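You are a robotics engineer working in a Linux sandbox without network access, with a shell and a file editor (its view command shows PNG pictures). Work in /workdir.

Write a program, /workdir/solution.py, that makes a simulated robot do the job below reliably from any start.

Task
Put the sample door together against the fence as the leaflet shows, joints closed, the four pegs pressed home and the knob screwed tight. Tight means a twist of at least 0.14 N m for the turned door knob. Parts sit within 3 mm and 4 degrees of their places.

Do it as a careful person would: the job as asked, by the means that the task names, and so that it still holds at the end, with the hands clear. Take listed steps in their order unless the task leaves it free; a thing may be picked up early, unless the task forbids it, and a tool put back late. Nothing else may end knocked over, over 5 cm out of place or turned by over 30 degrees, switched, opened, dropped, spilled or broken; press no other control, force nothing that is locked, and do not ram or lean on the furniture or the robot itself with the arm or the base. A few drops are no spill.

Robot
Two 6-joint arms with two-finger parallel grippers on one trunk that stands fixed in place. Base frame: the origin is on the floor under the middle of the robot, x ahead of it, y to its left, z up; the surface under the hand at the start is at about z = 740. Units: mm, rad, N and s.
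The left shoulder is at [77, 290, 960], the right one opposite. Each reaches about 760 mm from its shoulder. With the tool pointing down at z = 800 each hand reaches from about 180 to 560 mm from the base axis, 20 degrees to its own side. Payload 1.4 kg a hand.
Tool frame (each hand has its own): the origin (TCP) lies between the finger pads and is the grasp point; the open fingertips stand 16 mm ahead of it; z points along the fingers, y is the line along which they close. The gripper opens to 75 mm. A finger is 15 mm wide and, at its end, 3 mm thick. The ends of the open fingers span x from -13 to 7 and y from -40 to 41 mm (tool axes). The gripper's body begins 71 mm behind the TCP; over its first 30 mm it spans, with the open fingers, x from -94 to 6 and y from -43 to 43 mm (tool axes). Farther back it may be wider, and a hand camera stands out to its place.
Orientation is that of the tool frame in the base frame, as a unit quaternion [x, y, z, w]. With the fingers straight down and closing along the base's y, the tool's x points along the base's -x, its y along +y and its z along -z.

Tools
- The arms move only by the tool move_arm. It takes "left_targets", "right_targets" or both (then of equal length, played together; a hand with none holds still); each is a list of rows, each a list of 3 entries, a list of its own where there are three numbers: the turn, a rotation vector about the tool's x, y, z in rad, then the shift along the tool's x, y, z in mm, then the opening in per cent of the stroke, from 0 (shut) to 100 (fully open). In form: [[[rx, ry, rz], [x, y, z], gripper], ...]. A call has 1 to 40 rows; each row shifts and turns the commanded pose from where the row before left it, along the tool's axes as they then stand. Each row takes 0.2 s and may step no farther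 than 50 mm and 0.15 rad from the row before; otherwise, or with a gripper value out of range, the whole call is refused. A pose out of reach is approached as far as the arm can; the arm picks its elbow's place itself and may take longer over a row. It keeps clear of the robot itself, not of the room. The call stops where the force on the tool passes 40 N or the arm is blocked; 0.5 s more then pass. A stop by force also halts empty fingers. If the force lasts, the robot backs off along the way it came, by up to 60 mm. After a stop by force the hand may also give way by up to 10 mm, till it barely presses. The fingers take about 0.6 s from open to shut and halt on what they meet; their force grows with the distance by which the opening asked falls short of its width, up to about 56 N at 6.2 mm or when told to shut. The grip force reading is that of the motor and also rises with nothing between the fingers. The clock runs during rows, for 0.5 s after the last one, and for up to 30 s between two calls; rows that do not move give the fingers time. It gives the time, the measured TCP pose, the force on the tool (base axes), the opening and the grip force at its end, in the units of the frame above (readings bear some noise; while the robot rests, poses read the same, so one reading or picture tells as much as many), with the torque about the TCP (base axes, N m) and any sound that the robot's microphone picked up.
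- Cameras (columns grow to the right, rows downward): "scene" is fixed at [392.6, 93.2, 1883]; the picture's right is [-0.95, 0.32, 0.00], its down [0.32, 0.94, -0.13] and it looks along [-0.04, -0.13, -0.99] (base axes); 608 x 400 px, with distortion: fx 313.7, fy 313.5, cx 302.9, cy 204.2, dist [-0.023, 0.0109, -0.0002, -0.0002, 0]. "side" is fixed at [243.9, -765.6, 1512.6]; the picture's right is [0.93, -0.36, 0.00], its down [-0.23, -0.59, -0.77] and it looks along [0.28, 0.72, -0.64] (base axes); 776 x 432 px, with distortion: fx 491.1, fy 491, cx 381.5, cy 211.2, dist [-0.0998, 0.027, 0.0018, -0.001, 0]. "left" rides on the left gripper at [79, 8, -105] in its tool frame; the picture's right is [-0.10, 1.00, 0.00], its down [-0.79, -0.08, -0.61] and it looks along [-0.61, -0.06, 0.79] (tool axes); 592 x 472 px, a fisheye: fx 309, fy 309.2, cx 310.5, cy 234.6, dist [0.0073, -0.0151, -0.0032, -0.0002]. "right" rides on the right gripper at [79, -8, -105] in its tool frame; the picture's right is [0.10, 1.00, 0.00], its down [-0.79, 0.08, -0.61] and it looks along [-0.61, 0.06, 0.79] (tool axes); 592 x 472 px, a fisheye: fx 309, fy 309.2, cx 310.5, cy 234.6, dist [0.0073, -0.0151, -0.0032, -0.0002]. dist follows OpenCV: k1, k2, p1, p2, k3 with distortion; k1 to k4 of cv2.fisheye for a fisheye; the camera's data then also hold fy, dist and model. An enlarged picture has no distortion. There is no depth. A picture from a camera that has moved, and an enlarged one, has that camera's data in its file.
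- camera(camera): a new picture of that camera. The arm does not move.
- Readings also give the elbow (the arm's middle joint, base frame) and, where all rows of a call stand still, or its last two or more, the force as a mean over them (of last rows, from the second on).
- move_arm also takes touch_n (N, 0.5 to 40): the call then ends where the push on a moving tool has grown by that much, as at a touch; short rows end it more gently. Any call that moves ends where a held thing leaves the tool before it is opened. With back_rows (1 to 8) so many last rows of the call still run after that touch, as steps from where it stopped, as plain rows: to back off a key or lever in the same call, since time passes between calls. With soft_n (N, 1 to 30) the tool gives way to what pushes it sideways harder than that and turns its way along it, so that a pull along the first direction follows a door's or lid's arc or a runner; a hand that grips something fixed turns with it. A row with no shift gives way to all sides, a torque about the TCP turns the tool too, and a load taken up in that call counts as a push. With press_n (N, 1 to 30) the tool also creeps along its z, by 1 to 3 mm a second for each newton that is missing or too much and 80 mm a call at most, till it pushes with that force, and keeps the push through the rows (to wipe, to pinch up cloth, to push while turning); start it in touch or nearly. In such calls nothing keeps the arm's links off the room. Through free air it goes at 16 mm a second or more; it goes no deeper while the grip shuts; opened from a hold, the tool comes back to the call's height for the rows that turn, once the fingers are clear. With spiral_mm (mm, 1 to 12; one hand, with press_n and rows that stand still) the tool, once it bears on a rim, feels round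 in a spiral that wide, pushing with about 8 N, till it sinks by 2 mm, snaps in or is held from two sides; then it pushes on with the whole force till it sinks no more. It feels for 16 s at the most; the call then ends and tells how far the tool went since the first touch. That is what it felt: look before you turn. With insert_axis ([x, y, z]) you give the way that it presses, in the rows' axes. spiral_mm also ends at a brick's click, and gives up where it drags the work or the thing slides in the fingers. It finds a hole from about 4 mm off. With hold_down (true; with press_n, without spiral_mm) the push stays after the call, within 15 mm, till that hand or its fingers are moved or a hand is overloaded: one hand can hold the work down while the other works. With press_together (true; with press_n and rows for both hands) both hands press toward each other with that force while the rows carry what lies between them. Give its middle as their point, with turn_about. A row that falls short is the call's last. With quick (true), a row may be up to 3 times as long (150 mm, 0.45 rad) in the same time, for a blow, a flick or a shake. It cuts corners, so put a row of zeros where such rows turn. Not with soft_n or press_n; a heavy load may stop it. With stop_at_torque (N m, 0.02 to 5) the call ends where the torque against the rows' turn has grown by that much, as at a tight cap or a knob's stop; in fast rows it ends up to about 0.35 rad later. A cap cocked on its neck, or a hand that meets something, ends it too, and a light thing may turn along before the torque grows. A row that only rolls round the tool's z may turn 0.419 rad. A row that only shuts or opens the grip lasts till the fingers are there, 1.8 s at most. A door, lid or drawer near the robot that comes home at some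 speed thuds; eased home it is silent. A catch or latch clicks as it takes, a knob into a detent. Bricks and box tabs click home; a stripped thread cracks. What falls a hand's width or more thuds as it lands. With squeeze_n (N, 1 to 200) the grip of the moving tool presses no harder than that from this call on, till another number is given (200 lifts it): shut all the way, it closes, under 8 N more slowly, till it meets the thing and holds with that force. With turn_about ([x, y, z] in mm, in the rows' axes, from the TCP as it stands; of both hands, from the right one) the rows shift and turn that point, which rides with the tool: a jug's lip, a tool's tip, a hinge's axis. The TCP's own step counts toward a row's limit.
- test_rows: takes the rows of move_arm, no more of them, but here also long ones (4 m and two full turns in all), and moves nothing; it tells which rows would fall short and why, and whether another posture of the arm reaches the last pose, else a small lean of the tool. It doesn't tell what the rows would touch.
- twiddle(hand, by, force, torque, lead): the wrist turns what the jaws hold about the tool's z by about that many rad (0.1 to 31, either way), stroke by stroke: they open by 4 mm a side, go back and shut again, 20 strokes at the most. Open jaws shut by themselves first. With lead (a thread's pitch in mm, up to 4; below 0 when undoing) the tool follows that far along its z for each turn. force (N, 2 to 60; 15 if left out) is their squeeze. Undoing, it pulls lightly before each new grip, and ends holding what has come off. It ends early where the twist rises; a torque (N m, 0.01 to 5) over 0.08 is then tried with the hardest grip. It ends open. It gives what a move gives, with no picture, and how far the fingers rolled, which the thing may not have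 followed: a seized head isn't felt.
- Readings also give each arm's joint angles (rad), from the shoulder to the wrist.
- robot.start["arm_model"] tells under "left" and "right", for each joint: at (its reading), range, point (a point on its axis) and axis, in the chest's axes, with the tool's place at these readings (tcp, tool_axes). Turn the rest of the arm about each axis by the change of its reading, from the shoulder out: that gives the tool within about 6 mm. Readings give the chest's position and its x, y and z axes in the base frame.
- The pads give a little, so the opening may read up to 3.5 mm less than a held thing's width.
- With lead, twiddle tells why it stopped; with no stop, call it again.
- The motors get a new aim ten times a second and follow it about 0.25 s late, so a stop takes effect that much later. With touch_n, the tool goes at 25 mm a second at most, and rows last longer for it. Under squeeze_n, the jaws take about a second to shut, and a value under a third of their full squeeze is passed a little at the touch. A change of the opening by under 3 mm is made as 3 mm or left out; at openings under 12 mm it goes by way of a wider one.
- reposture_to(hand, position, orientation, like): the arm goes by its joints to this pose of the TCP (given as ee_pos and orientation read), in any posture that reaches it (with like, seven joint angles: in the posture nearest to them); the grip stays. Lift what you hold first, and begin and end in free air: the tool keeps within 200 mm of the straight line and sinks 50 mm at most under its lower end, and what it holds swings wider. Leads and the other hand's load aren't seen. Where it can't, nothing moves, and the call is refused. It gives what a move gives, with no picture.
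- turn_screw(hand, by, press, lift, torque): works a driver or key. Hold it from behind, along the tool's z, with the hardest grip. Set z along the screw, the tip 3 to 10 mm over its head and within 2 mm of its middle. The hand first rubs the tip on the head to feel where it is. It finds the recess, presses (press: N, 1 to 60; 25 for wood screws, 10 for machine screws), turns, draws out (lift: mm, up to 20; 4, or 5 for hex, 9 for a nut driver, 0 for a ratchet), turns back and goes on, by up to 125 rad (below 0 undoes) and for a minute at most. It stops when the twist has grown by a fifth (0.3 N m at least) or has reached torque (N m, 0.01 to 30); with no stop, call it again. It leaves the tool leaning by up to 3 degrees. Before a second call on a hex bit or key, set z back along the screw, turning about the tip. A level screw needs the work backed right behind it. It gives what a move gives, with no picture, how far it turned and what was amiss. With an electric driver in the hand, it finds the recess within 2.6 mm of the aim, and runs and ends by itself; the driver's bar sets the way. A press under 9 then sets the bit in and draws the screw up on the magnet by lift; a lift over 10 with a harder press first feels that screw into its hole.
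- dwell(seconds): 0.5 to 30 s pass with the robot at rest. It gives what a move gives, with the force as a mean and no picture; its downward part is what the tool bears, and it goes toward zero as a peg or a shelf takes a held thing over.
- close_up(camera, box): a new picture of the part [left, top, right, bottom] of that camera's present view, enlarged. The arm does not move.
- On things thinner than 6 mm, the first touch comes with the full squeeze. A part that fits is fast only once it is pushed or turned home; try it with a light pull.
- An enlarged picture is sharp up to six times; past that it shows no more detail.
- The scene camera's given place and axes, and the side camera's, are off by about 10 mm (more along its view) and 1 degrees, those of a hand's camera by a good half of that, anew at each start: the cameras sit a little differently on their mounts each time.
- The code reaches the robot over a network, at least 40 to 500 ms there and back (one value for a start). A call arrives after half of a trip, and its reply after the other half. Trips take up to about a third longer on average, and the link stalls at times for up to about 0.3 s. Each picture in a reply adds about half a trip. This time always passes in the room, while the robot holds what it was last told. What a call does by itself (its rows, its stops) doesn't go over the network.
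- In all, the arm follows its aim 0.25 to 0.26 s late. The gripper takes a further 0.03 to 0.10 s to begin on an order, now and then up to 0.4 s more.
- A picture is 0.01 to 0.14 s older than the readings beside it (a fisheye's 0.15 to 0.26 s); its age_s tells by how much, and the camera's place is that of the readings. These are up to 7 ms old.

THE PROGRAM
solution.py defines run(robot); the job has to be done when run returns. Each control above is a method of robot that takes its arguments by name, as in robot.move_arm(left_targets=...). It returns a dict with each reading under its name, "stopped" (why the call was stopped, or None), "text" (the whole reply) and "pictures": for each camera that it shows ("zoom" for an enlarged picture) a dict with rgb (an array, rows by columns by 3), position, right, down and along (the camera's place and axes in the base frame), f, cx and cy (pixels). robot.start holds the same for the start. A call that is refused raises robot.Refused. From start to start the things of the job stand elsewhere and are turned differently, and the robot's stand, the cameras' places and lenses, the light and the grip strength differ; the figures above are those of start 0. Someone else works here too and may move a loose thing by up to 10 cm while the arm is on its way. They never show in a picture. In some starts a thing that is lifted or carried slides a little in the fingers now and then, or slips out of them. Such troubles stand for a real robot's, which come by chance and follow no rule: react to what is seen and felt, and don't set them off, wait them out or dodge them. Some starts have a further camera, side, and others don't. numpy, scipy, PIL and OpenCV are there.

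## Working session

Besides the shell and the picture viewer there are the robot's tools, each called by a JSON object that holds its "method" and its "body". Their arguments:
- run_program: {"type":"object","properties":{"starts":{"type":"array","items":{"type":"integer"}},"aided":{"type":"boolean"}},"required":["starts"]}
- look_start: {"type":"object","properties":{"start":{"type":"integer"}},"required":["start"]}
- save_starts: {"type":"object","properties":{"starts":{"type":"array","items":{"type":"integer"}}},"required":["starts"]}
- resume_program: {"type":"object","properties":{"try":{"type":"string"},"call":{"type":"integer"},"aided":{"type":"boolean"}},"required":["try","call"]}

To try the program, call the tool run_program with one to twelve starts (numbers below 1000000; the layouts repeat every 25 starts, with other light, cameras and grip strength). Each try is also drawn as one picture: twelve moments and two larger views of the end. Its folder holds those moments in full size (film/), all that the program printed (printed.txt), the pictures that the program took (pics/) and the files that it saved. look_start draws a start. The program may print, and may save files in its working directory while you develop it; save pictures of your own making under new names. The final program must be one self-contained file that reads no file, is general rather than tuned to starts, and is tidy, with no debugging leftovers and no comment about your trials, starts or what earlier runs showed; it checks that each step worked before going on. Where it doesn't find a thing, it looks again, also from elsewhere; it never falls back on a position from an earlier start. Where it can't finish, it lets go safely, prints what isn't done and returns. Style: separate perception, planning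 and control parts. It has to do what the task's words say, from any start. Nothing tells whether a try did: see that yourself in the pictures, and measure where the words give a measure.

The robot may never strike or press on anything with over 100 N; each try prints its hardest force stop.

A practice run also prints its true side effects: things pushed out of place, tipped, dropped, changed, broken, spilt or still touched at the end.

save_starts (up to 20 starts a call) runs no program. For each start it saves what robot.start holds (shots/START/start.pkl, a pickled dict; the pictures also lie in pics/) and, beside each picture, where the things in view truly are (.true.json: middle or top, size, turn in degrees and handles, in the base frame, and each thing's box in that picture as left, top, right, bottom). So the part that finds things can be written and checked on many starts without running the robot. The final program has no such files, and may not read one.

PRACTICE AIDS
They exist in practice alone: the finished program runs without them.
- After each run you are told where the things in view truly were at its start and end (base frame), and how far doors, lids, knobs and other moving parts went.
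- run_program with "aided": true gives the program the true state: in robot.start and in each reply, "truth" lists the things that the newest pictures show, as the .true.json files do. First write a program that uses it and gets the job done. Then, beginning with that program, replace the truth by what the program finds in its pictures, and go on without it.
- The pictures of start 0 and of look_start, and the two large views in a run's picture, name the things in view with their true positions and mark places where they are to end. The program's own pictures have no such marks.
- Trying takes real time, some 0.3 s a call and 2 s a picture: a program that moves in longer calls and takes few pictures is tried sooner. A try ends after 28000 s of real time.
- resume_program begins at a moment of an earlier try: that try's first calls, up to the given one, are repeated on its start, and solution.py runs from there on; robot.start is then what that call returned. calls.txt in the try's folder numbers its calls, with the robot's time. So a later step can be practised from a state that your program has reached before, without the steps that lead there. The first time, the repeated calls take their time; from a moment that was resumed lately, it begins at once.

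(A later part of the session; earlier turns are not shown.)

```bash
cd /workdir && cat src/60_skills.py
```

```text
# ----------------------------------------------------------------------------
# Control: handling the parts
# ----------------------------------------------------------------------------

PARKED = np.array([-1.05, 0.0, 1.8, 1.3, math.pi / 2, 0.0])
LOOKOUTS = ((-40, 90, 130, 0, 0.3), (-90, 130, 100, -1.2, 0.2), (-20, 250, 90, 0, 0.3), (-20, 380, 150, 0, 0.4),
            (-140, 380, 130, 0, 0), (-140, 200, 130, 0, 0), (-140, 20, 130, 0, 0))
COARSE = spread(1.5, 1.2, 1.3, 1.5)
UNKNOWN_HEIGHT = spread(0.3, 0.01, 2, 0.03)
UP = np.array([0.0, 0.0, 1.0])
HOVER = 3.5
SLIDING_FORCE = 6.0
ON_LINE = 0.8
TIGHT = 0.2
PITCH = 0.7
PEG_SEAT = 3.0
HARDEST_PUSH = 51
SLIPPING_SQUEEZE = 32


class Worker:
    """Picks, places and pushes parts with one hand at a time, while the other keeps out of the way."""

    def __init__(self, robot):
        self.robot = robot
        self.bench = Bench(robot)
        self.arms = [Arm(robot, side) for side in ("left", "right")]
        self.planner = Planner(self.arms, self.bench)
        for arm in self.arms:
            arm.calibration = Calibration(arm.chain, self.bench.kit_pose)

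    def lift_needed(self, arm, tool):
        """How far a tool pose has to rise till the hand, and what it holds, clear everything on the kit."""
        points = [carry(tool, finger_shape(0).corners), carry(tool, HAND.corners)]
        if arm.held:
            points.append(carry(tool @ arm.hold, arm.held.shape.corners))
        tops = [carry(part.pose, part.shape.corners)[:, 2].max() + 14 for part in self.bench.parts]
        return max([TRAVEL_HEIGHT] + tops) - np.vstack(points)[:, 2].min()

    def lift_off(self, arm):
        """Lift a held part a little. A peg that sits tight in its holder is pulled; anything else that sticks is left."""
        start = arm.tool
        in_holder = arm.held.kind == "peg" and abs(arm.load[1, 3] - HOLDER_Y) < 10
        for pull in (0, 5, 10, 15) if in_holder else (0,):
            arm.line(raised(start, 20), 7, pull * UP, arm.hold[:3, 3])
            if arm.tool[2, 3] > start[2, 3] + 9:
                return
        kind = arm.held.kind
        arm.line(start, force=NO_FORCE)
        self.let_go(arm)
        raise Trouble(f"the {kind} is stuck")

    def rise(self, arm):
        if arm.held and self.lift_needed(arm, arm.tool) > 30:
            self.lift_off(arm)
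        height = self.lift_needed(arm, arm.tool)
        if height > 5:
            high = raised(arm.tool, height)
            if arm.calibration.margins(np.array([arm.tool, high])).min() > 0.01:
                arm.line(high, pace=10)
            else:
                arm.dip(-height, TIP)

    def park(self, arm):
        if not arm.parked:
            self.rise(arm)
            arm.swing(arm.calibration.tool(PARKED, arm.play), pace=40)
            arm.parked = True

    def survey(self):
        for arm in self.arms:
            self.park(arm)
        self.bench.survey()

    def look_out(self, arm, x, y, z, yaw, tilt):
        """Look at the arm's own side of the kit from high up, or from as near to there as is easy. Gives the view."""
        side = 1 if arm.side == "left" else -1
        tools = np.array([pointing(x - 15 * step, side * (y + 10 * step), z, side * yaw, tilt + 0.05 * abs(step))
                          for step in (0, 1, -1, 2, -2, 3, -3, 4, 5)])
        arm.swing(tools[np.argmax(np.minimum(arm.calibration.margins(tools), 0.2))])
        return self.bench.look(arm)[0]

    def employ(self, arm):
        """Get a hand ready to move over the kit. The first time, it gets its bearings."""
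        for other in self.arms:
            if other is not arm:
                self.park(other)
        arm.parked = False
        if arm.mount is None:
            arm.calibration = Calibration(arm.chain, self.bench.kit_pose)
            for lookout in LOOKOUTS[:3]:
                self.look_out(arm, *lookout)
        self.rise(arm)

    def scout(self, kind):
        """Look for a missing part with the hands' cameras."""
        for arm, lookout in itertools.product(self.arms, LOOKOUTS):
            if self.bench.missing(kind):
                self.employ(arm)
                with contextlib.suppress(Trouble):
                    self.bench.find_missing([self.look_out(arm, *lookout)])

    def travel(self, arm, tool):
        """Go over a tool pose. A load that juts out toward the leaflet is drawn back first."""
        self.employ(arm)
        jutting = carry(arm.load, arm.held.shape.corners)[:, 0].max() - KIT_HALF[0] if arm.held else 0
        if jutting > 10:
            arm.line(shifted(arm.tool, x=-jutting), pace=20)
        arm.swing(raised(tool, max(self.lift_needed(arm, tool), 15)))

    def reach_for(self, arm, part, tool):
        """Go over a tool pose, given in a part's frame, and look. Tells if the part lies as was thought."""
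        planned = grip_frame(arm, part.kind, part.pose)
        self.travel(arm, planned @ tool)
        self.bench.inspect(arm, part)
        return np.all(np.abs(gap(planned, grip_frame(arm, part.kind, part.pose))) < spread(5, 5))

    def pick(self, arm, part, grip):
        """Shut the fingers on a part under the hand, and see how they hold it."""
        arm.set_opening(grip.opening)
        arm.line(raised(grip_frame(arm, part.kind, part.pose) @ grip.tool, 22))
        if self.bench.look(arm, part)[1].shares[part] < 0.25:
            raise Trouble(f"the {part.kind} has gone from under the hand")
        frame = grip_frame(arm, part.kind, part.pose)
        if grip.opening - grip.width < 12:
            arm.settle(raised(frame @ grip.tool, 20), spread(1, 1, 2, 1.5), TIP)
        arm.line(frame @ grip.tool, pace=5)
        arm.settle(frame @ grip.tool, COARSE if part.kind in FLAT_PARTS else spread(0.9, 3, 1, 1.2))
        if part.kind in ROUND_PARTS:
            part.pose = frame
        if part.kind == "peg" and part.has_fallen:
            arm.dip(carry(arm.tool, finger_shape(0).corners)[:, 2].min() - part.bottom, TIP)
        arm.shut()
        if not grip.width - 7 < arm.opening < grip.width + 3:
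            raise Trouble(f"the fingers missed the {part.kind}")
        self.bench.parts.remove(part)
        arm.held, arm.hold = part, clamped(part.kind, inverse(arm.tool) @ part.pose)
        part.doubt = spread(1.2, 1, 0.2, 0.6) if is_level(part) else spread(3, 6)
        self.bench.look(arm)
        part.doubt = np.maximum(part.doubt, spread(1.5, 1.5))

    def take(self, part, goal, aside=False):
        """Pick a part up in a grip that serves at its goal, and give the arm; or only put it aside.

        On the way it may be drawn nearer, or set down for a new grip.
        """
        for _ in range(8):
            plan = self.planner.fetch(part, goal, aside)
            if plan is None:
                self.draw_near(part, goal)
                continue
            arm, grip, final = plan
            if arm.mount is None:
                self.employ(arm)
            elif self.reach_for(arm, part, grip.tool):
                self.pick(arm, part, grip)
                if final:
                    return arm
                self.set_down(arm, goal, aside)
                if aside:
                    return None
            elif aside:
                return None
        raise Trouble(f"the {part.kind} doesn't stay where it is seen")

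    def draw_near(self, part, goal):
        plan = self.planner.drag(part, goal) if part.kind in ("board", "tongued stile") else None
        if plan is None:
            raise Trouble(f"no hand can take the {part.kind}")
        self.shove(part, lambda: plan[1], plan[0])

    def set_down(self, arm, goal, aside=False):
        """Put the held part on a free piece of the mat."""
        self.rise(arm)
        self.bench.look(arm)
        plan = self.planner.parking(arm, goal, aside)
        if not plan:
            raise Trouble(f"there is no free place for the {arm.held.kind}")
        arm.hold = inverse(plan[1].tool)
        self.put(arm, lambda: plan[2], spread(3, 3, 1.5, 1.5))

    def holding_at(self, arm, place):
        """The tool's pose that has the held part at a place."""
        return grip_frame(arm, arm.held.kind, place) @ inverse(arm.hold)

    def carry_to(self, arm, aim):
        """Carry the held part to over its aim, and look from there."""
        self.travel(arm, self.holding_at(arm, aim()))
        self.bench.look(arm)
        if arm.held.kind in FLAT_PARTS:
            above = self.holding_at(arm, raised(aim(), THICKNESS + 6))
            arm.line(above)
            arm.settle(above, 2 * COARSE)
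        arm.line(self.holding_at(arm, raised(aim(), HOVER + 2)), pace=6)

    def line_up(self, arm, aim, tolerance, point=(0, 0, 0)):
        """Hold a point of the part just so over its aim that a dip will end there."""
        for _ in range(3):
            self.bench.look(arm)
            lever = carry(arm.hold, point)
            target = shifted(self.holding_at(arm, aim()), *(HOVER * arm.plunge(lever)))
            if arm.is_at(target, 1.3 * tolerance, lever, dipping=True):
                return
            arm.settle(target, tolerance, lever, dipping=True)

    def put(self, arm, aim, tolerance, point=(0, 0, 0)):
        """Set the held part down on the mat. The aim is a function, as every look may correct it."""
        self.carry_to(arm, aim)
        self.line_up(arm, aim, tolerance, point)
        for _ in range(3 if arm.held.kind in FLAT_PARTS else 6):
            height = gap(aim(), arm.load)[2]
            if height > 0.6 or arm.held.kind in ROUND_PARTS:
                arm.dip(max(height + 0.6, 1.5 * (arm.held.kind in ROUND_PARTS)), arm.hold[:3, 3])
            if height - gap(aim(), arm.load)[2] < 0.4 and height < 3:
                break
        load = arm.load
        if lean_of(load) > 0.6:
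            self.let_go(arm, shifted(load, z=-Body(arm.held.kind, load).bottom), level_doubt(4, 5))
        else:
            self.let_go(arm, flat(*load[:2, 3], yaw_of(load)), level_doubt(1.5, 1))

    def let_go(self, arm, place=None, doubt=UNKNOWN_HEIGHT):
        """Open the fingers on a part that rests at a place, or else level where the hand has it, and see where it is."""
        part, load = arm.held, arm.load
        arm.held = None
        self.bench.parts.append(part)
        part.pose = place if place is not None else load if lean_of(load) > 0.6 else facing(load, yaw_of(load))
        part.doubt = doubt
        arm.set_opening(arm.opening + 2 + 2 * FINGER_ROOM)
        self.rise(arm)
        self.bench.look(arm, part)

    def withdraw(self, arm, x):
        """Draw the held part back out of the frame, turning it straight about the end that is least far in."""
        load = arm.load
        yaw = round(yaw_of(load) / math.pi) * math.pi
        behind = load[0, 3] - abs(math.sin(yaw_of(load))) * arm.held.shape.high[1]
        for place in (behind, min(x, behind)):
            arm.line(self.holding_at(arm, flat(place, load[1, 3], yaw, load[2, 3] + 0.5)), 3, NO_FORCE)
        self.bench.unsettle()

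    def get_behind(self, part, aim, face, along):
        """Set the fingers just off a face of a flat part. Gives the arm and its tool's pose in the part's frame."""
        back = flat(*np.multiply(face, 6))
        for _ in range(3):
            way = self.planner.can_push(part, face, along, aim())
            if way is None:
                raise Trouble(f"no hand can push the {part.kind}")
            arm, grip = way
            if self.reach_for(arm, part, back @ grip.tool):
                arm.set_opening(grip.opening)
                start = part.pose @ back
                arm.line(start @ grip.tool, pace=6)
                arm.settle(start @ grip.tool, spread(1.2, 1, 1.3, 1.5), TIP)
                error = arm.error(start @ grip.tool, TIP)[:3] @ start[:3, :2]
                return arm, shifted(grip.tool, *-error * np.abs(face[::-1]))
        raise Trouble(f"the {part.kind} doesn't stay where it is seen")

    def push_along(self, arm, part, tool, place, face, limit, tolerance, force=0.0):
        """Push a part toward a place, with the tool at a pose in its frame, and note how far it should have got."""
        start, direction = part.pose, -place[:3, :2] @ face
        arm.drive(start @ tool, place @ tool, direction, limit, tolerance, force)
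        whole = gap(start, place)[:3] @ direction
        done = max(whole - arm.error(place @ tool, TIP)[:3] @ direction, 0)
        part.pose, part.doubt = blend(start, place, min(done / max(whole, 0.5), 1.2)), level_doubt(2.5, 2)
        self.bench.unsettle()

    def back_off(self, arm, part, face):
        arm.line(shifted(arm.tool, *part.pose[:3, :3] @ (6 * face[0], 6 * face[1], 4)), force=NO_FORCE)
        self.rise(arm)
        self.bench.look(arm, part)

    def guide(self, arm, part, aim, tool, face, mouth, slack):
        """Push a stile up to the tips of both tenons and over them, looking after each step. Tells if it went on well."""
        for x in (mouth - 4, mouth + 3, mouth + 7):
            if part.pose[0, 3] < mouth and abs(aim()[1, 3] - part.pose[1, 3]) > slack:
                return False
            if part.pose[0, 3] < x - 1.5:
                self.push_along(arm, part, tool, flat(x, part.pose[1, 3]), face, 3, 0.8)
                self.bench.look(arm, part)
                if part.pose[0, 3] < x - 2.5 and x > mouth or abs(yaw_of(part.pose)) > 0.025:
                    return False
        return True

    def shove(self, part, aim, face, force=0.0, along=0, mouth=None, slack=0.0):
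        """Slide a flat part over the mat to its aim, with the fingers against a face, and press it there with a force."""
        arm, tool = self.get_behind(part, aim, face, along)
        if mouth is None or self.guide(arm, part, aim, tool, face, mouth, slack):
            self.push_along(arm, part, tool, aim(), face, max(force, SLIDING_FORCE), 3.5, force)
        self.back_off(arm, part, face)

    def inch(self, part, aim, face, along=0):
        """Push a flat part by a few millimetres, bit by bit, till it is seen to be at its aim."""
        arm, tool = self.get_behind(part, aim, face, along)
        direction = -part.pose[:3, :2] @ face
        for _ in range(5):
            self.bench.look(arm, part)
            left = gap(part.pose, aim())[:3] @ direction
            if left < 0.6:
                break
            touching = arm.error(part.pose @ tool, TIP)[:3] @ direction < 0.5
            contact = inverse(part.pose) @ arm.tool if touching else tool
            self.push_along(arm, part, contact, shifted(part.pose, *direction * (0.9 * left)), face, SLIDING_FORCE, 0.6)
        self.back_off(arm, part, face)

    def steer(self, rail, grips, place):
        """Set one end of a rail sideways to where a pose has it, by shutting the fingers round that end."""
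        way = self.planner.way(rail, grips, [place])
        if way is None:
            raise Trouble("no hand can reach the end of the rail")
        arm, grip = way
        self.travel(arm, place @ grip.tool)
        arm.set_opening(grip.opening)
        arm.line(place @ grip.tool, pace=6)
        self.bench.look(arm)
        arm.settle(place @ grip.tool, np.r_[2, 0.5, spread(0, 1.5, 1.5, 2)[2:]], TIP)
        arm.set_opening(grip.width - 0.5)
        arm.set_opening(grip.opening)
        self.bench.unsettle()
        self.rise(arm)
        self.bench.look(arm, rail)

    def seek(self, arm, aim):
        """Lower the held peg till it goes into its hole, or the knob till it drops over the stud."""
        for _ in range(3):
            self.carry_to(arm, aim)
            seeker = Seeker()
            for _ in range(4):
                self.line_up(arm, lambda: shifted(aim(), *seeker.best()), spread(0.4, 5, 1.2, 1.3))
                for _ in range(2):
                    if gap(aim(), arm.load)[2] > -2.5:
                        arm.dip(gap(aim(), arm.load)[2] + 4, arm.hold[:3, 3])
                if arm.held.kind == "peg" and self.sink(arm, aim()) > 5.5:
                    return
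                eye = self.bench.look(arm)[0].pose[:3, 3]
                foot, rim = arm.held.pose[:3, 3], aim()[:3, 3]
                if arm.held.kind == "knob" and foot[2] < rim[2] - 2.2:
                    return
                touching = eye + (foot - eye) * (eye[2] - rim[2]) / (eye[2] - foot[2])
                arm.hold = inverse(arm.tool) @ shifted(arm.load, *(touching - foot))
                seeker.missed((touching - rim)[:2])
                arm.dip(-HOVER, arm.hold[:3, 3])
        raise Trouble(f"the {arm.held.kind} doesn't find its seat")

    def sink(self, arm, hole):
        """Let the held peg down its hole with a light push. Gives how deep it has gone."""
        force = 0.0
        while force < 9 and arm.load[2, 3] > PEG_SEAT + 0.5:
            height = arm.load[2, 3]
            target = self.holding_at(arm, pose((*hole[:2, 3], max(height - 4, PEG_SEAT - 2))))
            arm.line(target, 2, -force * UP, arm.hold[:3, 3])
            if arm.load[2, 3] > height - 1.5:
                force += 4
        arm.relax()
        return hole[2, 3] - arm.load[2, 3]

    def press(self, arm, snaps):
        """Press the held peg harder and harder till more snaps than these have been heard, or the robot stops the push.

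        A push that leans away from the shoulder bends the soft wrist less. What is still too much for it is given as
        a short thrust.
        """
        joints, point = arm.joints, carry(arm.hold, (0, 0, (THICKNESS - PEG_SEAT) / 2))
        outward, steady = rotation((0, 0, arm.calibration.bearing(arm.load))), NO_FORCE
        with contextlib.suppress(Trouble):
            for force in itertools.takewhile(lambda _: arm.snaps == snaps, range(9, HARDEST_PUSH + 1, 3)):
                pushes = [outward @ (share, 0, -1) * force for share in (0.05, 0.1, 0.15, 0.2)]
                bearable = [push for push in pushes if arm.can_push(joints, push, point)]
                if bearable:
                    steady = bearable[0]
                    arm.push(joints, steady, point)
                else:
                    arm.thrust(joints, steady, pushes[-1], point)
        arm.push(joints, NO_FORCE, point)
        self.bench.unsettle()

    def start_thread(self, arm, stud):
        """Set the held knob on the stud and turn it with a push, so that its thread takes."""
        tool = flat(0, 0, -heading(inverse(arm.hold))) @ inverse(arm.hold)
        first, last = self.planner.sweep(arm, stud(), tool)
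        arm.hold = inverse(flat(0, 0, first - arm.calibration.bearing(stud())) @ tool)
        self.seek(arm, stud)
        arm.line(arm.tool, force=-4 * UP, point=arm.hold[:3, 3])
        arm.orbit(arm.tool, arm.load[:3, 3], last - first, force=-8 * UP)
        arm.relax()
        self.bench.unsettle()
        self.bench.look(arm)
        if arm.load[2, 3] > STUD_TOP - 4:
            raise Trouble("the knob hasn't gone down over the stud")
        self.let_go(arm)

    def close_on(self, arm, knob, stud, tool, squeeze):
        """Look at the knob between the open fingers, and shut them on it."""
        knob.pose, knob.doubt = pose((*stud()[:2, 3], knob.pose[2, 3])), spread(0.7, 0.01, 1.5, 0.03)
        self.bench.unsettle()
        self.bench.look(arm, knob)
        arm.settle(facing(knob.pose, heading(arm.tool)) @ tool, spread(1, 10, 1.3, 1.5))
        arm.shut(squeeze)
        if not 24 < arm.opening < 34:
            raise Trouble("the fingers missed the knob")

    def screw(self, arm, knob, stud, grip):
        """Screw the knob down, stroke by stroke, in a grip that slips once it is tight.

        A first stroke with open fingers shows how much of the twist comes from the arm's own friction.
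        """
        first, last = self.planner.sweep(arm, knob.pose, grip.tool)
        self.travel(arm, facing(knob.pose, first) @ grip.tool)
        arm.set_opening(grip.opening)
        self.bench.look(arm)
        arm.line(facing(knob.pose, first) @ grip.tool, pace=5)
        arm.orbit(facing(knob.pose, first) @ grip.tool, knob.pose[:3, 3], last - first)
        friction, squeeze, tight_strokes = arm.twist, SLIPPING_SQUEEZE, 0
        for _ in range(math.ceil(12 * math.tau / (first - last))):
            arm.orbit(facing(knob.pose, last) @ grip.tool, knob.pose[:3, 3], first - last)
            self.close_on(arm, knob, stud, grip.tool, squeeze)
            push = 6 if knob.pose[2, 3] > STUD_TOP - 7.5 else 2
            arm.orbit(arm.tool, knob.pose[:3, 3], last - first, PITCH * (last - first) / math.tau, -push * UP)
            tight_strokes = tight_strokes + 1 if arm.twist - friction > TIGHT else 0
            if not tight_strokes and knob.pose[2, 3] < THICKNESS + 1 and arm.twist - friction > TIGHT / 2:
                squeeze += 6
            arm.relax()
            arm.set_opening(grip.opening)
            if tight_strokes == 2:
                break
        self.bench.unsettle()
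        self.rise(arm)
        self.bench.look(arm, knob)
        if tight_strokes < 2 or knob.pose[2, 3] > THICKNESS + 2:
            raise Trouble("the knob hasn't come tight on its seat")

    def recover(self):
        """After trouble, get both hands empty and clear of the parts."""
        self.bench.stale = True
        for arm in (arm for arm in self.arms if not arm.parked):
            if arm.held and arm.is_shut:
                arm.held.pose, arm.held.doubt = arm.load, UNKNOWN_HEIGHT
                self.bench.parts += [arm.held] * bool(arm.held.bottom < ground(self.bench.bodies, arm.held.middle))
                arm.held = None
            if arm.held:
                self.unload(arm)
            else:
                arm.relax()
                arm.set_opening(arm.opening + 10)
            self.rise(arm)

    def take_bearings(self, arm):
        """Look through a hand's camera. If that doesn't show what it should, see where the frame has gone."""
        try:
            self.bench.look(arm)
        except Trouble:
            self.bench.find_frame(self.bench.overview())

    def unload(self, arm):
        """Let go of a part safely: where it is if it stands on something, else on a free piece of the mat."""
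        arm.relax()
        part = arm.held
        part.pose = arm.load
        clear = part.bottom - float(ground(self.bench.bodies, part.middle))
        if clear > 2:
            try:
                self.rise(arm)
                self.take_bearings(arm)
                return self.set_down(arm, Goal([], usual_grips(part.kind)), aside=True)
            except Trouble:
                if not arm.held or arm.is_shut:
                    raise
            part.pose = arm.load
            arm.line(raised(arm.tool, float(ground(self.bench.bodies, part.middle)) - part.bottom), force=NO_FORCE)
        return self.let_go(arm)
```

```bash
cd /workdir && cat src/35_search.py; cat dev/replay.py dev/t_survey.py /tmp/t505.py; nproc
```

```text
# ----------------------------------------------------------------------------
# Perception: finding things
# ----------------------------------------------------------------------------

LOOSE_PARTS = {"grooved stile": 1, "tongued stile": 1, "rail": 2, "board": 4, "knob": 1, "peg": 4}
SEARCH_HALF = KIT_HALF + (130, 150)
FOUND = 0.4
PLAIN = 0.6
RESTING_LEANS = {"peg": (0, 90), "knob": (0, 74, 90, 180)}


def level_doubt(shift, turn_deg):
    """The doubt of a thing that is known to stand squarely on something level."""
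    return spread(shift, turn_deg, 0.05, 0.03)


def is_level(body):
    return body.doubt[3] < 0.01


def ground(bodies, points):
    """The height of whatever lies highest at these places."""
    sky = np.array([0, 0, 5e4])
    rays = unit(points.reshape(-1, 3) * (1, 1, 0) - sky)
    reach = cast(bodies, sky, rays)[0]
    return np.maximum(sky[2] + reach * rays[:, 2], -KIT_HEIGHT).reshape(points.shape[:-1])


def resting(kind, x, y, yaw, bodies):
    """How a flat part with its middle over (x, y) would lie on the kit, the table and these bodies."""
    shape = SHAPES[kind]
    sole = shape.corners[shape.corners[:, 2] < 0.1]
    xs, ys = (np.linspace(low, high, int((high - low) / 6) + 2) for low, high in zip(sole.min(0)[:2], sole.max(0)[:2]))
    hull = np.vstack([box(xs, ys, (0,)), shape.points[::8]]) - (0, 0, THICKNESS / 2)
    rolls, pitches = np.radians(np.arange(-39, 40, 3)), np.radians(np.arange(-12, 12.1, 1.5))
    leans = [(a, b, 0) for a in rolls for b in pitches] if len(xs) > len(ys) else [(b, a, 0) for a in rolls for b in pitches]
    turns = rotation((0, 0, yaw)) @ rotation(leans)
    points = np.einsum("kij,nj->kni", turns, hull) + (x, y, 0)
    heights = (ground(bodies, points) - points[..., 2]).max(axis=1)
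    best = np.argmin(heights + np.linalg.norm(leans, axis=1))
    place = pose((x, y, heights[best]), turns[best]) @ pose((0, 0, -THICKNESS / 2))
    near_edge = abs(np.max(np.abs((x, y)) - KIT_HALF)) < 6
    sure = lean_of(place) < 0.01 and not near_edge
    return Body(kind, place, level_doubt(3, 2) if sure else spread(4, 3, 4, 9))


def bring_to_rest(body, eye, bodies):
    """A picture hardly tells how far off a part is. One that leans is moved along the line of sight till it touches."""
    sight = body.middle - eye
    for _ in range(0 if is_level(body) else 2):
        points = carry(body.pose, body.shape.points)
        heights = points[:, 2] - ground(bodies, points)
        clear = min(heights[points[:, 2].argmin()], np.percentile(heights, 5))
        body.pose = shifted(body.pose, *(sight / -sight[2] * np.clip(clear, -4, 4)))


def leaning_over(kind, lean):
    """The pose of a round part that rests on the mat with its middle over the origin and its top toward +x."""
    body = Body(kind, pose(turn=rotation((0, lean, 0))) @ pose(-SHAPES[kind].middle))
    return shifted(body.pose, z=-body.bottom)


def pegs_in_holder():
    return [Body("peg", flat(x, HOLDER_Y, 0, PEG_FOOT), level_doubt(0.5, 0.01)) for x in HOLDER_XS]


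def postures(kind, eye, spot, bodies):
    """The ways in which a round part may stand or lie if an eye sees its middle toward a spot. Upright comes first."""
    options = [peg for peg in pegs_in_holder() if kind == "peg" and not any(overlap(peg, other) for other in bodies[1:])
               and np.linalg.norm(np.cross(unit(spot - eye), peg.middle - eye)) < 18]
    for lean in np.radians(RESTING_LEANS[kind]):
        lying = math.sin(lean) > 0.5
        place, middle = leaning_over(kind, lean), spot
        for _ in range(2):
            floor = float(ground(bodies, middle))
            height = floor + carry(place, SHAPES[kind].middle)[2]
            middle = eye + (spot - eye) * (eye[2] - height) / (eye[2] - spot[2])
        options += [Body(kind, flat(*middle[:2], yaw, floor) @ place, level_doubt(3, 12 if lying else 0.01))
                    for yaw in np.radians(np.arange(0, 360, 30) if lying else [0])]
    return options


def plan_view(views, bodies, material, height, cell):
    """A map from above of where the views show a material that none of the bodies accounts for."""
    xs, ys = (np.arange(-half, half, cell) for half in SEARCH_HALF)
    points = np.stack(np.meshgrid(xs, ys, [height], indexing="ij"), axis=-1).reshape(-1, 3)
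    total, count = np.zeros(len(points)), np.full(len(points), 1e-6)
    for view in views:
        pixels = view.pixels(points)
        shown = np.flatnonzero(view.shows(pixels))
        belief = sample(view.belief[material], pixels[shown])
        likely = belief > 0.1
        eye = view.pose[:3, 3]
        met = cast(bodies + view.riders, eye, unit(points[shown[likely]] - eye))[2]
        belief[likely] *= ~np.isin(met, (material, BLACK))
        total[shown] += belief
        count[shown] += 1
    return (total / count).reshape(len(xs), len(ys)).astype(np.float32)


def stencil(shape, place, cell, border):
    """Weights that take the mean over a shape's outline from above, less the mean of a border round it."""
    half = int((np.linalg.norm(shape.high - shape.low) / 2 + border) / cell) + 2
    inside = np.zeros((2 * half + 1,) * 2, np.uint8)
    for solid in shape.solids:
        corners = (carry(place, solid.corners)[:, 1::-1] / cell + half) * 16
        cv2.fillConvexPoly(inside, cv2.convexHull(corners.round().astype(np.int32)), 1, shift=4)
    away = cv2.distanceTransform(1 - inside, cv2.DIST_L2, 3) * cell
    rim = (away > 0.3 * border) & (away <= border)
    return (inside / inside.sum() - rim / rim.sum()).astype(np.float32)


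def peaks(chart, cell, shape, lying, yaws, border, count):
    """The best places (score, x, y, yaw) for a shape on a map."""
    scores = np.array([cv2.filter2D(chart, -1, stencil(shape, flat(0, 0, yaw) @ lying, cell, border),
                                    borderType=cv2.BORDER_CONSTANT) for yaw in yaws])
    best = scores.max(axis=0)
    found = []
    for _ in range(count):
        i, j = np.unravel_index(best.argmax(), best.shape)
        found.append((best[i, j], i * cell - SEARCH_HALF[0], j * cell - SEARCH_HALF[1], yaws[scores[:, i, j].argmax()]))
        cv2.circle(best, (int(j), int(i)), int(25 / cell), -1.0, -1)
    return found


def find_kit(picture, guess):
    """A view of the kit from a fixed camera, found from a guess of the kit's pose in the base frame."""
    kit = Body("kit", np.eye(4))
    view = View(picture, inverse(guess) @ stated_pose(picture), np.diag(spread(20, 1.0) ** 2))
    view.balance([kit])
    chart = sum(plan_view([view], [], material, 0, 5) for material in (FELT, PINE, CEDAR))
    score, x, y, yaw = peaks(chart, 5, kit.shape, np.eye(4), np.radians(np.arange(-20, 21, 2)), 25, 1)[0]
    view.move(inverse(flat(x, y, yaw)) @ view.pose)
    view.balance([kit])
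    view.covariance = about_origin(view.pose, np.diag(spread(6, 1.0, 12, 1.0) ** 2))
    place_by_felt(view)
    Fit(view, [kit], [kit], {}, (2.5, 2, 2, 2))
    return view if score > 0.3 else None


def place_by_felt(view):
    """Move a fixed camera till the felt's colour ends at the kit's outline. An edge alone may be that of a shadow."""
    points = np.array(box(*(np.arange(-half - 18, half + 19, 5) for half in KIT_HALF), (0,)))
    beyond = (np.abs(points[:, :2]) - KIT_HALF).max(axis=1)
    at_end = np.abs(points[:, 1]) > KIT_HALF[1] - 18
    chosen = thinned([(beyond > -18) & at_end, (beyond > -18) & ~at_end], 500)
    maps = [view.belief[FELT], 1 - view.belief[FELT]]
    step = best_step(view, points[chosen], maps, (beyond[chosen] > 0).astype(int), view.pose[:3, 3], view.covariance, -1)
    view.move(nudge(view.pose, step))


def about_origin(place, covariance):
    """The covariance of a pose that rides on a frame with the given covariance."""
    lever = np.vstack([motion(place[None, :3, 3], np.zeros(3))[0], np.eye(6)[3:]])
    return lever @ covariance @ lever.T + FIXED_CAMERA


def examine(view, bodies, body):
    """Fit one body to a view whose camera is known. Tells how well it fits, from 0 to 1, and its edges' evidence."""
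    everything = bodies + view.riders + [body] * (body not in bodies)
    fit = fit_alone(view, everything, body, body.pose)
    return fit.shares[body] * math.sqrt(standing_out(view, everything, body) or 0.0), fit.evidence[body]


def clearest(views, point):
    return min(views, key=lambda view: np.max(np.abs(view.pixels(point) / view.size - 0.5)))


def reversed_body(body):
    """A flat part turned end for end in its place."""
    return Body(body.kind, body.pose @ flat(0, 0, math.pi), body.doubt)


def at_the_edge(x, y):
    """Which way is outward, for a flat part that may lean on the kit's edge; zero elsewhere."""
    return np.sign((x, y)) * (np.abs(np.abs((x, y)) - KIT_HALF - 12) < 24)


def layings(kind, x, y, yaw, bodies):
    """The ways in which a flat part may lie about a place: either way round, over the kit's edge or on other parts."""
    outward = at_the_edge(x, y)
    options = [resting(kind, *((x, y) + shift * outward), yaw, bodies[:1])
               for shift in (0, 5, -5, -10)[:4 if outward.any() else 1]]
    if any(overlap(options[0], other) for other in bodies[1:]):
        options.append(resting(kind, x, y, yaw, bodies))
    return options + [reversed_body(option) for option in options]


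def guesses(views, bodies, kind, count):
    """Poses in which a missing thing may lie, by the outline of its colour."""
    shape = SHAPES[kind]
    material = shape.solids[0].material
    yaws = np.radians(np.arange(0, 180, 5))
    if kind in FLAT_PARTS:
        chart = plan_view(views, bodies, material, THICKNESS - 4, 2.5)
        for score, x, y, yaw in peaks(chart, 2.5, shape, np.eye(4), yaws, 12, count):
            if score > 0.25:
                yield layings(kind, x, y, yaw, bodies)
        return
    chart = plan_view(views, bodies, material, shape.high[0], 1.5)
    for score, x, y, _ in peaks(chart, 1.5, shape, leaning_over(kind, math.pi / 2), yaws[::3], 8, count):
        if score > 0.2:
            spot = np.array([x, y, shape.high[0]])
            yield postures(kind, clearest(views, spot).pose[:3, 3], spot, bodies)


def likeliest(view, bodies, options):
    """The score and the body of the option that a view bears out best. A round part that plainly stands does so."""
    rated = []
    for body in options:
        rated.append((*examine(view, bodies, body), body))
        if body.kind in ROUND_PARTS and not body.has_fallen and rated[-1][0] > PLAIN:
            return rated[-1][0], body
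    least = 0.65 * max(score for score, _, _ in rated)
    score, _, body = max((rating for rating in rated if rating[0] >= least),
                         key=lambda rating: rating[1] * (1 if is_level(rating[2]) else 0.9))
    bring_to_rest(body, view.pose[:3, 3], bodies)
    return score, body


def overlap(body, other):
    """Whether two bodies claim the same room."""
    if np.linalg.norm(body.middle - other.middle) < 6:
        return True
    core = body.middle + 0.6 * (carry(body.pose, body.shape.points) - body.middle)
    return depth_in(other, core).max() > 2


def search_frame(views, bodies, frame):
    """The joined parts as one body: where they were if they show plainly there, else where they show best."""
    def rating(body):
        return *examine(clearest(views, body.middle), bodies, body), body

    rated = [rating(frame.copy(level_doubt(2, 1)))]
    if rated[0][0] < PLAIN:
        chart = sum(plan_view(views, bodies, material, THICKNESS - 4, 2.5) for material in (PINE, CEDAR))
        centred = pose(-frame.shape.middle * (1, 1, 0))
        for _, x, y, yaw in peaks(chart, 2.5, frame.shape, centred, np.radians(np.arange(-90, 91, 3)), 12, 4):
            rated.append(rating(Body("frame", flat(x, y, yaw) @ centred, level_doubt(4, 2), frame.shape)))
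    score, _, body = max(rated, key=lambda entry: entry[0] + 0.1 * (entry is rated[0]))
    return body if score > FOUND else frame


def search(views, bodies, kind, missing, ruled_out=()):
    """Find up to so many things of a kind that the bodies don't account for, but none where one was seen by mistake."""
    rated = [likeliest(clearest(views, options[0].middle), bodies, options)
             for options in guesses(views, bodies, kind, missing + 2 + len(ruled_out))
             if all(other.kind != kind or np.linalg.norm(other.middle - options[0].middle) > 20 for other in ruled_out)]
    found = []
    for score, body in sorted(rated, key=lambda pair: -pair[0]):
        if score > FOUND and not any(overlap(body, other) for other in found):
            found.append(body)
    return found[:missing]
"""rebuild the hand view of a logged look: rv(run, look_number) -> job, view"""
import sys; sys.path.insert(0,'/workdir/dev')
from harness import *
import glob,re
def load(f):
    d=json.load(open(f[:-4]+'.json')); d['rgb']=cv2.imread(f)[...,::-1].copy(); return d
def rv(run,n,opening=75):
    L=open(f'/workdir/runs/{run}/log.txt').read()
    m=re.search(rf'\[(\d+)\] look #{n} ([lr]) \(([^)]*)\)',L); call=int(m[1]); x,y,z,h,t=map(float,m[3].split())
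    cps=sorted(int(re.findall(r'cp_(\d+)',f)[0]) for f in glob.glob(f'/workdir/runs/{run}/cp_*.pkl'))
    arm=restore(f'{run}/cp_{cps[-1]}.pkl').worker.arms['lr'.index(m[2])]
    j=restore(f'{run}/cp_{max([c for c in cps if c<call],default=cps[0])}.pkl')
    k=sum(1 for l in open(f'/workdir/runs/{run}/calls.txt') if int(l.split()[0])<=call and l.split()[3] in('camera','close_up'))
    f=[f for f in sorted(glob.glob(f'/workdir/runs/{run}/pics/*.png'),key=lambda f:int(f.split('/')[-1].split('_')[0])) if '/000_' not in f][k-1]
    tool=pose((x,y,z),rotation((0,0,np.radians(h)))@rotation((0,-np.radians(t),0))@DOWN)
    view=View(load(f),tool@arm.mount,np.diag(spread(1,0.7)**2),hand_bodies(tool,opening))
    b=j.bench; view.balance(b.bodies+view.riders,b.felt.get(arm.side)); b.align(view,[])
    return j,view
"""replay the first survey of recorded runs; print errors against the layout's truth"""
import sys; sys.path.insert(0,'/workdir/dev')
from lib import *
import glob,re,multiprocessing as mp
def load(f):
    d=json.load(open(f[:-4]+'.json')); d['rgb']=cv2.imread(f)[...,::-1].copy(); return d
class Fake:
    def __init__(s,run):
        fs=sorted(glob.glob(f'/workdir/runs/{run}/pics/*.png'))
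        s.scene=[f for f in fs if f.endswith('scene.png') and '000_' not in f]; s.zoom=[f for f in fs if f.endswith('zoom.png')]
    def camera(s,camera): return {'pictures':{'scene':load(s.scene.pop(0))}}
    def close_up(s,camera,box): return {'pictures':{'zoom':load(s.zoom.pop(0))}}
def one(run):
    s=int(run.split('start')[1]); K,B=truth_world(truth_things(s))
    b=Bench(Fake(run)); keep=[]; ov=b.overview
    b.overview=lambda:keep.extend(ov()) or keep
    t=time.time()
    try: b.survey()
    except Exception as e: return f'{run} {e!r}'
    errs=[]
    for p in b.parts:
        c=[t for t in B if t.kind==p.kind]
        if p.kind=='peg' or not c: continue
        q=min(c,key=lambda t:np.linalg.norm(t.middle-p.middle)); errs.append((p.kind[:2],q.middle-p.middle,p.middle))
    E=np.array([e[1] for e in errs]); med=np.median(E,axis=0); w=errs[np.abs(E[:,:2]).max(axis=1).argmax()]
    if len(sys.argv)>1: cv2.imwrite(f'/tmp/sv_{run}.jpg',np.hstack([cv2.resize(draw(v,b.bodies,1.5),None,fx=1,fy=1)[:900] if False else cv2.copyMakeBorder(im:=draw(v,b.bodies,1.3),0,800-im.shape[0],0,4,0) for v in keep]))
    return f'{run:13s} n{len(b.parts)} med {med[:2].round(1)} worst {w[0]} {w[1][:2].round(1)} z{w[2][2]:.0f} f{keep[0].focus[0]:.0f} {time.time()-t:.0f}s'
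if __name__=='__main__':
    runs=sys.argv[1:] or [r for r in sorted(d.split('/')[-1] for d in glob.glob('/workdir/runs/0*')) if r[:3] in('031','037','039','041') or int(r[:3])>41]
    with mp.Pool(2) as p:
        for l in p.imap(one,runs): print(l,flush=True)
import sys; sys.path.insert(0,'/workdir/dev')
from replay import *
run='runs/043_start505/pics/'
K=flat(460,-130,0,757)
j=restore('042_start420/cp_6.pkl') if False else None
class R:
    def __init__(s,files): s.f=list(files)
    def camera(s,camera): return {'pictures':{'scene':load(run+s.f.pop(0))}}
    def close_up(s,camera,box): return {'pictures':{'zoom':load(run+s.f.pop(0))}}
b=Bench(R(['001_scene.png']))
import glob
fs=sorted(os.path.basename(f) for f in glob.glob(run+'*.png'))
z=[f for f in fs if ('scene' in f or 'zoom' in f) and not f.startswith('000')]
b=Bench(R(z))
def show(): print(' '.join(f'{p.kind[:5]}{ps(p.pose)}' for p in b.parts if p.kind in('rail','grooved stile')))
b.survey(); show()
r=min(b.of_kind('rail'),key=lambda p:abs(p.pose[1,3]+205)); r.pose=flat(21,-111); r.doubt=level_doubt(.5,.3)
for k in range(3):
    b.survey(); show()
b=Bench(R(z)); b.survey(); r=min(b.of_kind('rail'),key=lambda p:abs(p.pose[1,3]+205)); r.pose=flat(21,-111); r.doubt=level_doubt(.5,.3)
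views=b.overview()
for x in (21,):
    seen=Body('rail',flat(x,-111),level_doubt(1.5,1)); vw=clearest(views,r.middle)
    print(examine(vw,b.others(r),seen),ps(seen.pose))
    a=draw(vw,b.others(r)+[seen],2); r.pose=flat(21,-111); c=draw(vw,b.bodies,2)
    u=(vw.pixels(r.middle)*2).astype(int); cr=lambda i:i[max(u[1]-190,0):u[1]+190,u[0]-190:u[0]+190]
    cv2.imwrite('/tmp/m.png',np.hstack([cr(cv2.resize(vw.rgb[...,::-1].clip(0,255).astype(np.uint8),None,fx=2,fy=2,interpolation=cv2.INTER_CUBIC)),cr(a),cr(c)]))
2
```

```bash
cd /workdir && sed -n 1,234p src/20_models.py; cat dev/ed.py; cat dev/plan_test.py | head -60
```

```text
# ----------------------------------------------------------------------------
# Perception: what the things look like
#
# Places are given in the kit's frame: the origin lies in the middle of the kit
# board's top, x points at the fence, y to the left and z up.
# ----------------------------------------------------------------------------

PINE, CEDAR, WALNUT, FELT, BLACK, STEEL, UNKNOWN, TABLE, DESK_MAT = range(9)

KIT_HALF = np.array([147.5, 430.0])
KIT_HEIGHT = 17.0
TABLE_HEIGHT = 740.0
FENCE_X = 131.0
STOP_X = 102.0
HOLDER_Y = -375.0
HOLDER_XS = (5.0, 43.0, 81.0, 119.0)
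THICKNESS = 18.0
HOLE_INSET = 6.0
HOLE_Y = 110.0
PEG_LENGTH = 35.0
PEG_FOOT = 2.0
STUD_TOP = 29.0
KNOB_HEIGHT = 28.0
KNOB_HEAD = 20.5
FLAT_PARTS = ("grooved stile", "tongued stile", "rail", "board")
ROUND_PARTS = ("peg", "knob")


class Solid:
    """A convex piece of one material."""

    def __init__(self, corners, material):
        self.corners = np.array(corners, float)
        self.material = material
        hull = ConvexHull(self.corners)
        _, first, face = np.unique(hull.equations.round(4) + 0.0, axis=0,
                                   return_index=True, return_inverse=True)
        face = face.ravel()
        self.planes = hull.equations[first]
        self.edges = sorted({tuple(sorted(set(hull.simplices[a]) & set(hull.simplices[b])))
                             for a, neighbours in enumerate(hull.neighbors)
                             for b in neighbours if face[a] != face[b]})


class Shape:
    """Convex pieces and round marks (x, y, z, radius), with points along all their edges.

    The marks, and the edges that cross a long shape, tell the most about how it lies.
    """

    def __init__(self, solids, marks=(), step=2.5):
        self.solids = solids
        self.marks = marks
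        points, tangents = [], []
        for solid in solids:
            for a, b in solid.edges:
                run = solid.corners[b] - solid.corners[a]
                length = np.linalg.norm(run)
                count = max(1, int(length / step)) if length > 1 else 0
                points += [solid.corners[a] + run * (k + 0.5) / count for k in range(count)]
                tangents += [run / length] * count
        plain = len(points)
        for x, y, z, radius in marks:
            for angle in np.arange(12) * math.pi / 6:
                points.append((x + radius * math.cos(angle), y + radius * math.sin(angle), z))
                tangents.append((-math.sin(angle), math.cos(angle), 0))
        self.points = np.array(points)
        self.tangents = np.array(tangents)
        self.marked = np.arange(len(points)) >= plain
        self.corners = np.vstack([solid.corners for solid in solids])
        self.low = self.corners.min(axis=0)
        self.high = self.corners.max(axis=0)
        self.middle = (self.low + self.high) / 2
        size = self.high - self.low
        self.telling = self.marked | ((size.max() > 100) & (np.abs(self.tangents[:, size.argmax()]) < 0.5))


def box(xs, ys, zs):
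    return list(itertools.product(xs, ys, zs))


def both(value):
    return (-value, value)


def mirrored(corners, x=1, y=1):
    return np.array(corners, float) * (x, y, 1)


def turned(profile, sides=20):
    """Corners of a round piece, from its (radius, height) profile."""
    angles = np.arange(sides) * 2 * math.pi / sides
    grow = 2 / (1 + math.cos(math.pi / sides))
    return [(grow * r * math.cos(a), grow * r * math.sin(a), z) for r, z in profile for a in angles]


def kit_shape():
    x, y = KIT_HALF
    solids = [Solid(box(both(x), both(y), (-16, -0.05)), PINE),
              Solid(box(both(x - 0.4), both(y - 0.4), (-1, 0)), FELT),
              Solid(box((FENCE_X, 145), both(146), (0, 14)), PINE),
              Solid(box((-10, 134), (HOLDER_Y - 15, HOLDER_Y + 15), (0, 14)), PINE)]
    solids += [Solid(box((STOP_X, FENCE_X), (131 * side, 146 * side), (0, 14)), PINE) for side in both(1)]
    screws = [(a, b * side, 14, 3) for side in both(1) for a, b in ((138.5, 90), (108, 138.5), (126, 138.5))]
    return Shape(solids, screws, step=4)


def stile_shape(tongued):
    """Long along y. The mortises open toward +x in the tongued stile, toward -x in the grooved one."""
    slot = (5.4, 12.6)
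    pieces = [box(both(19), both(130), (0, slot[0])), box(both(19), both(130), (slot[1], THICKNESS)),
              box(both(19), (122.4, 130), slot), box(both(19), (-130, -122.4), slot),
              box((-19, -9), both(122.4), slot), box((-9, 19 if tongued else 12), both(97.6), slot)]
    facing = 1 if tongued else -1
    solids = [Solid(mirrored(piece, x=facing), PINE) for piece in pieces]
    if tongued:
        solids.append(Solid(box((19, 22.5), both(91), (6, 12)) + box((24,), both(91), (7.5, 10.5)), PINE))
        solids.append(Solid(turned([(2, THICKNESS), (2, STUD_TOP - 0.6), (1.4, STUD_TOP)], 12), STEEL))
    return Shape(solids, [(facing * HOLE_INSET, y, THICKNESS, 4.25) for y in both(HOLE_Y)])


def rail_shape():
    """Long along x, with the groove toward +y."""
    tenon = box((72, 96), (-11, 13), (6, 12)) + box((99,), (-9, 11), (7.5, 10.5))
    pieces = [box(both(72), both(19), (0, 5.2)), box(both(72), both(19), (12.8, THICKNESS)),
              box(both(72), (-19, 13), (5.2, 12.8)), tenon, mirrored(tenon, x=-1)]
    return Shape([Solid(piece, PINE) for piece in pieces], [(x, 1, 12, 4.7) for x in both(85)])


def board_shape():
    """Long along y, with the tongue toward +x."""
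    def face(inner, shoulder, outer):
        return (box(both(18), both(90.5), (inner, shoulder)) + box(both(16.8), both(91.7), (inner, shoulder))
                + box(both(16.5), both(91.7), (outer,)))
    tongue = box((-12, 21.5), both(96.6), (6, 12)) + box((23,), both(95.1), (7.5, 10.5))
    return Shape([Solid(piece, CEDAR) for piece in (face(12.6, 16.5, THICKNESS), face(5.4, 1.5, 0), tongue)])


def joined_shape(places):
    """One shape for several bodies, each at its place."""
    solids = [Solid(carry(place, solid.corners), solid.material)
              for body, place in places.items() for solid in body.shape.solids]
    return Shape(solids, [(*carry(place, mark[:3]), mark[3]) for body, place in places.items() for mark in body.shape.marks])


@functools.lru_cache(maxsize=None)
def finger_shape(opening):
    """Both fingers, in the tool's frame."""
    tip = box((-6.1, 6.5), (-0.6, 1.9), (16,))
    kink = box((-29.5, 7.1), (0.2, 6.3), (-11.4,))
    root = box((-67.5, 7.2), (3.2, 23), (-52,))
    return Shape([Solid(mirrored(np.add(piece, (0, opening / 2, 0)), y=side), BLACK)
                  for piece in (tip + kink, kink + root) for side in both(1)], step=1.5)


SHAPES = {
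    "kit": kit_shape(),
    "grooved stile": stile_shape(False),
    "tongued stile": stile_shape(True),
    "rail": rail_shape(),
    "board": board_shape(),
    "peg": Shape([Solid(turned([(2.8, 0), (4, 4), (4, PEG_LENGTH)], 16), WALNUT)], step=1.2),
    "knob": Shape([Solid(turned([(11, 0), (11, 12.5)]), WALNUT),
                   Solid(turned([(11, 12.5), (15.5, 16), (15.5, 25), (12, KNOB_HEIGHT)]), WALNUT)]),
    "palm": Shape([Solid(box((-110, 14), both(70), (-110, -54)), BLACK)], step=500),
}


class Body:
    """A shape at a pose, and how far that pose may be off."""

    def __init__(self, kind, place, doubt=None, shape=None):
        self.kind = kind
        self.shape = shape or SHAPES[kind]
        self.pose = place
        self.doubt = doubt

    def copy(self, least_doubt):
        return Body(self.kind, self.pose, np.maximum(self.doubt, least_doubt), self.shape)

    @property
    def middle(self):
        return carry(self.pose, self.shape.middle)

    @property
    def bottom(self):
        return carry(self.pose, self.shape.corners)[:, 2].min()

    @property
    def axes(self):
        """The axes of the doubt: its own, but the kit's for a round part."""
        return twice(np.eye(3) if self.kind in ROUND_PARTS else self.pose[:3, :3])

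    @property
    def covariance(self):
        return self.axes * self.doubt ** 2 @ self.axes.T

    @property
    def has_fallen(self):
        return self.kind in ROUND_PARTS and lean_of(self.pose) > 0.6


def cast(bodies, origin, directions):
    """What rays meet first: distance, index of the body, material and the surface's normal."""
    count = len(directions)
    reach = np.full(count, 1e5)
    owner = np.full(count, -1)
    material = np.full(count, UNKNOWN)
    normal = np.tile((0.0, 0.0, 1.0), (count, 1))
    for index, body in enumerate(bodies):
        start = carry(inverse(body.pose), origin)
        local = directions @ body.pose[:3, :3]
        local[local == 0] = 1e-9
        low, high = (body.shape.low - start) / local, (body.shape.high - start) / local
        near = np.flatnonzero(np.minimum(low, high).max(axis=1) < np.maximum(low, high).min(axis=1))
        for solid in body.shape.solids if len(near) else ():
            slope = local[near] @ solid.planes[:, :3].T
            slope[slope == 0] = 1e-9
            distance = -(solid.planes[:, :3] @ start + solid.planes[:, 3]) / slope
            entries = np.where(slope < 0, distance, -np.inf)
            entry = entries.max(axis=1)
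            hit = (entry > 0) & (entry < np.where(slope > 0, distance, np.inf).min(axis=1)) & (entry < reach[near])
            rays = near[hit]
            reach[rays], owner[rays], material[rays] = entry[hit], index, solid.material
            normal[rays] = solid.planes[entries[hit].argmax(axis=1), :3] @ body.pose[:3, :3].T
    return reach, owner, material, normal


def depth_in(body, points):
    """How deep points lie in a body; below 0, at least how far outside."""
    local = carry(inverse(body.pose), points)
    return np.max([-(local @ solid.planes[:, :3].T + solid.planes[:, 3]).max(axis=-1)
                   for solid in body.shape.solids], axis=0)
def sub(f,a,b,n=1):
    f='/workdir/'+f; s=open(f).read(); assert s.count(a)>=1,(f,a); open(f,'w').write(s.replace(a,b) if n==0 else s.replace(a,b,n))
def between(f,a,b,new):
    f='/workdir/'+f; s=open(f).read(); i=s.index(a); j=s.index(b,i) if b else len(s); open(f,'w').write(s[:i]+new+s[j:])
import sys; sys.path.insert(0,'/workdir/dev')
from harness import *
class R: pass
def sh(p): return 'None' if p is None else f'{p[0].side[0]}{np.degrees(np.arccos(-p[1].tool[2,2])):.0f}'+('' if p[1].opening-p[1].width>15 else f'r{(p[1].opening-p[1].width)/2:.0f}')
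for s in map(int,sys.argv[1:]) if len(sys.argv)>1 else range(25):
    r=R(); r.start=start_of(s); j=Job(r); w=j.worker; K,B=truth_world(truth_things(s)); out=''
    D=float(os.environ.get('D',0))
    for a in w.arms: a.calibration=Calibration(a.chain,shifted(K,D,-D*(1 if a.side=='left' else -1),-abs(D)))
    for b in B[1:]:
        b.doubt=level_doubt(1,1)
        if lean_of(b.pose)>.03:
            o=resting(b.kind,*b.middle[:2],yaw_of(b.pose),B[:1]); b.pose,b.doubt=o.pose,spread(4,3,4,9)
        if b.kind=='grooved stile': b.pose=flat(112,0)
    w.bench.parts=B[1:]; t=time.time()
    def fetch(p,goal,aside=False):
        global out
        for _ in range(4):
            pl=w.planner.fetch(p,goal,aside)
            if pl is None:
                d=w.planner.drag(p,goal) if p.kind in('board','tongued stile') else None
                if d is None: out+='[FAIL]'; return
                out+='D'+sh(w.planner.way(p,pushers(p.kind,d[0]),[p.pose@flat(6*d[0][0],0),d[1]]))+'>'; p.pose=d[1]; continue
            out+=sh(pl)
            if pl[2]: return
            a=pl[0]; a.hold=clamped(p.kind,inverse(grip_frame(a,p.kind,p.pose)@pl[1].tool)@(p.pose if p.kind in FLAT_PARTS else grip_frame(a,p.kind,p.pose))); a.opening=pl[1].width
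            a.held=p; so=w.planner.parking(a,goal,aside); a.held=None
            if not so: out+='[NOSTOP]'; return
            p.pose,p.doubt=so[2],level_doubt(1,1); out+='S'+v([*p.pose[:2,3],yaw_of(p.pose)*57.3],0)
            if aside: return
        out+='[LOOP]'
    for _ in range(30):
        st=j.next_step()
        if st is None: break
        name,m,*a=st; out+=' '
        if m==j.clear: out+='C:'; fetch(a[0],Goal([],usual_grips(a[0].kind)),True)
        elif m==j.lay and not any(q.kind==a[0].kind for q in j.door.loose()): w.bench.parts.append(Body(a[0].kind,a[0].entry,level_doubt(1,1))); out+='?'
        elif m==j.fit_knob and not w.bench.of_kind('knob'): break
        elif m==j.fit_peg and not any(q.kind=='peg' for q in j.door.loose()): w.bench.parts.append(Body('peg',flat(5,-375,0,2),level_doubt(1,1)))
        elif m==j.lay:
            p=j.choose(a[0].kind,a[0].goal); out+=p.kind[0].upper()+':'; fetch(p,a[0].goal); p.pose,p.doubt=a[0].entry,level_doubt(1,1)
        elif m==j.push_home:
            sl,p=a; out+='p'+sh(w.planner.way(p,pushers(p.kind,sl.rear_face),[p.pose@flat(6*sl.rear,0),sl.place]))[:4]; p.pose=sl.place
            if sl is TONGUED:
                j.closed_at=-70; out+=' side'+''.join(sh(w.planner.way(p,pushers(p.kind,(0,q)),[flat(x,0)@flat(0,6*q),flat(x,-3*q)]))[:4] for q in (-1,1) for x in (-110,-97,-70))
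            if sl in RAILS: out+=' fr'+sh(w.planner.way(p,shoulder_grips(-sl.rear),[shifted(sl.place,x=-20)]))[:4]
            if sl is BOARDS[3]: out+=' sq'+''.join(sh(w.planner.way(j.door.filled()[q],tenon_grips(q.rear),[q.place]))[:3] for q in RAILS)
        elif m==j.fit_peg:
            h=a[0](); g=Goal([h,raised(h,-16)],usual_grips('peg')); p=j.choose('peg',g); out+='P:'; fetch(p,g); w.bench.tie(p,a[1],raised(h,-16))
        elif m==j.fit_knob:
            h=a[0](); g=Goal([raised(h,-8)],round_grips("knob",(TURNING_TILT,))); p=j.choose('knob',g); out+='K:'; fetch(p,g); p.pose=raised(h,-11); w.bench.built_in.add(p); j.tight=True; out+=" sweep "+v([np.degrees(np.subtract(*w.planner.sweep(a,p.pose,g.grips[0].tool))) for a in w.arms],0)
        else: out+=name; break
    print(s,v(K[:2,3],0),out,'%.0fs'%(time.time()-t),flush=True)
```

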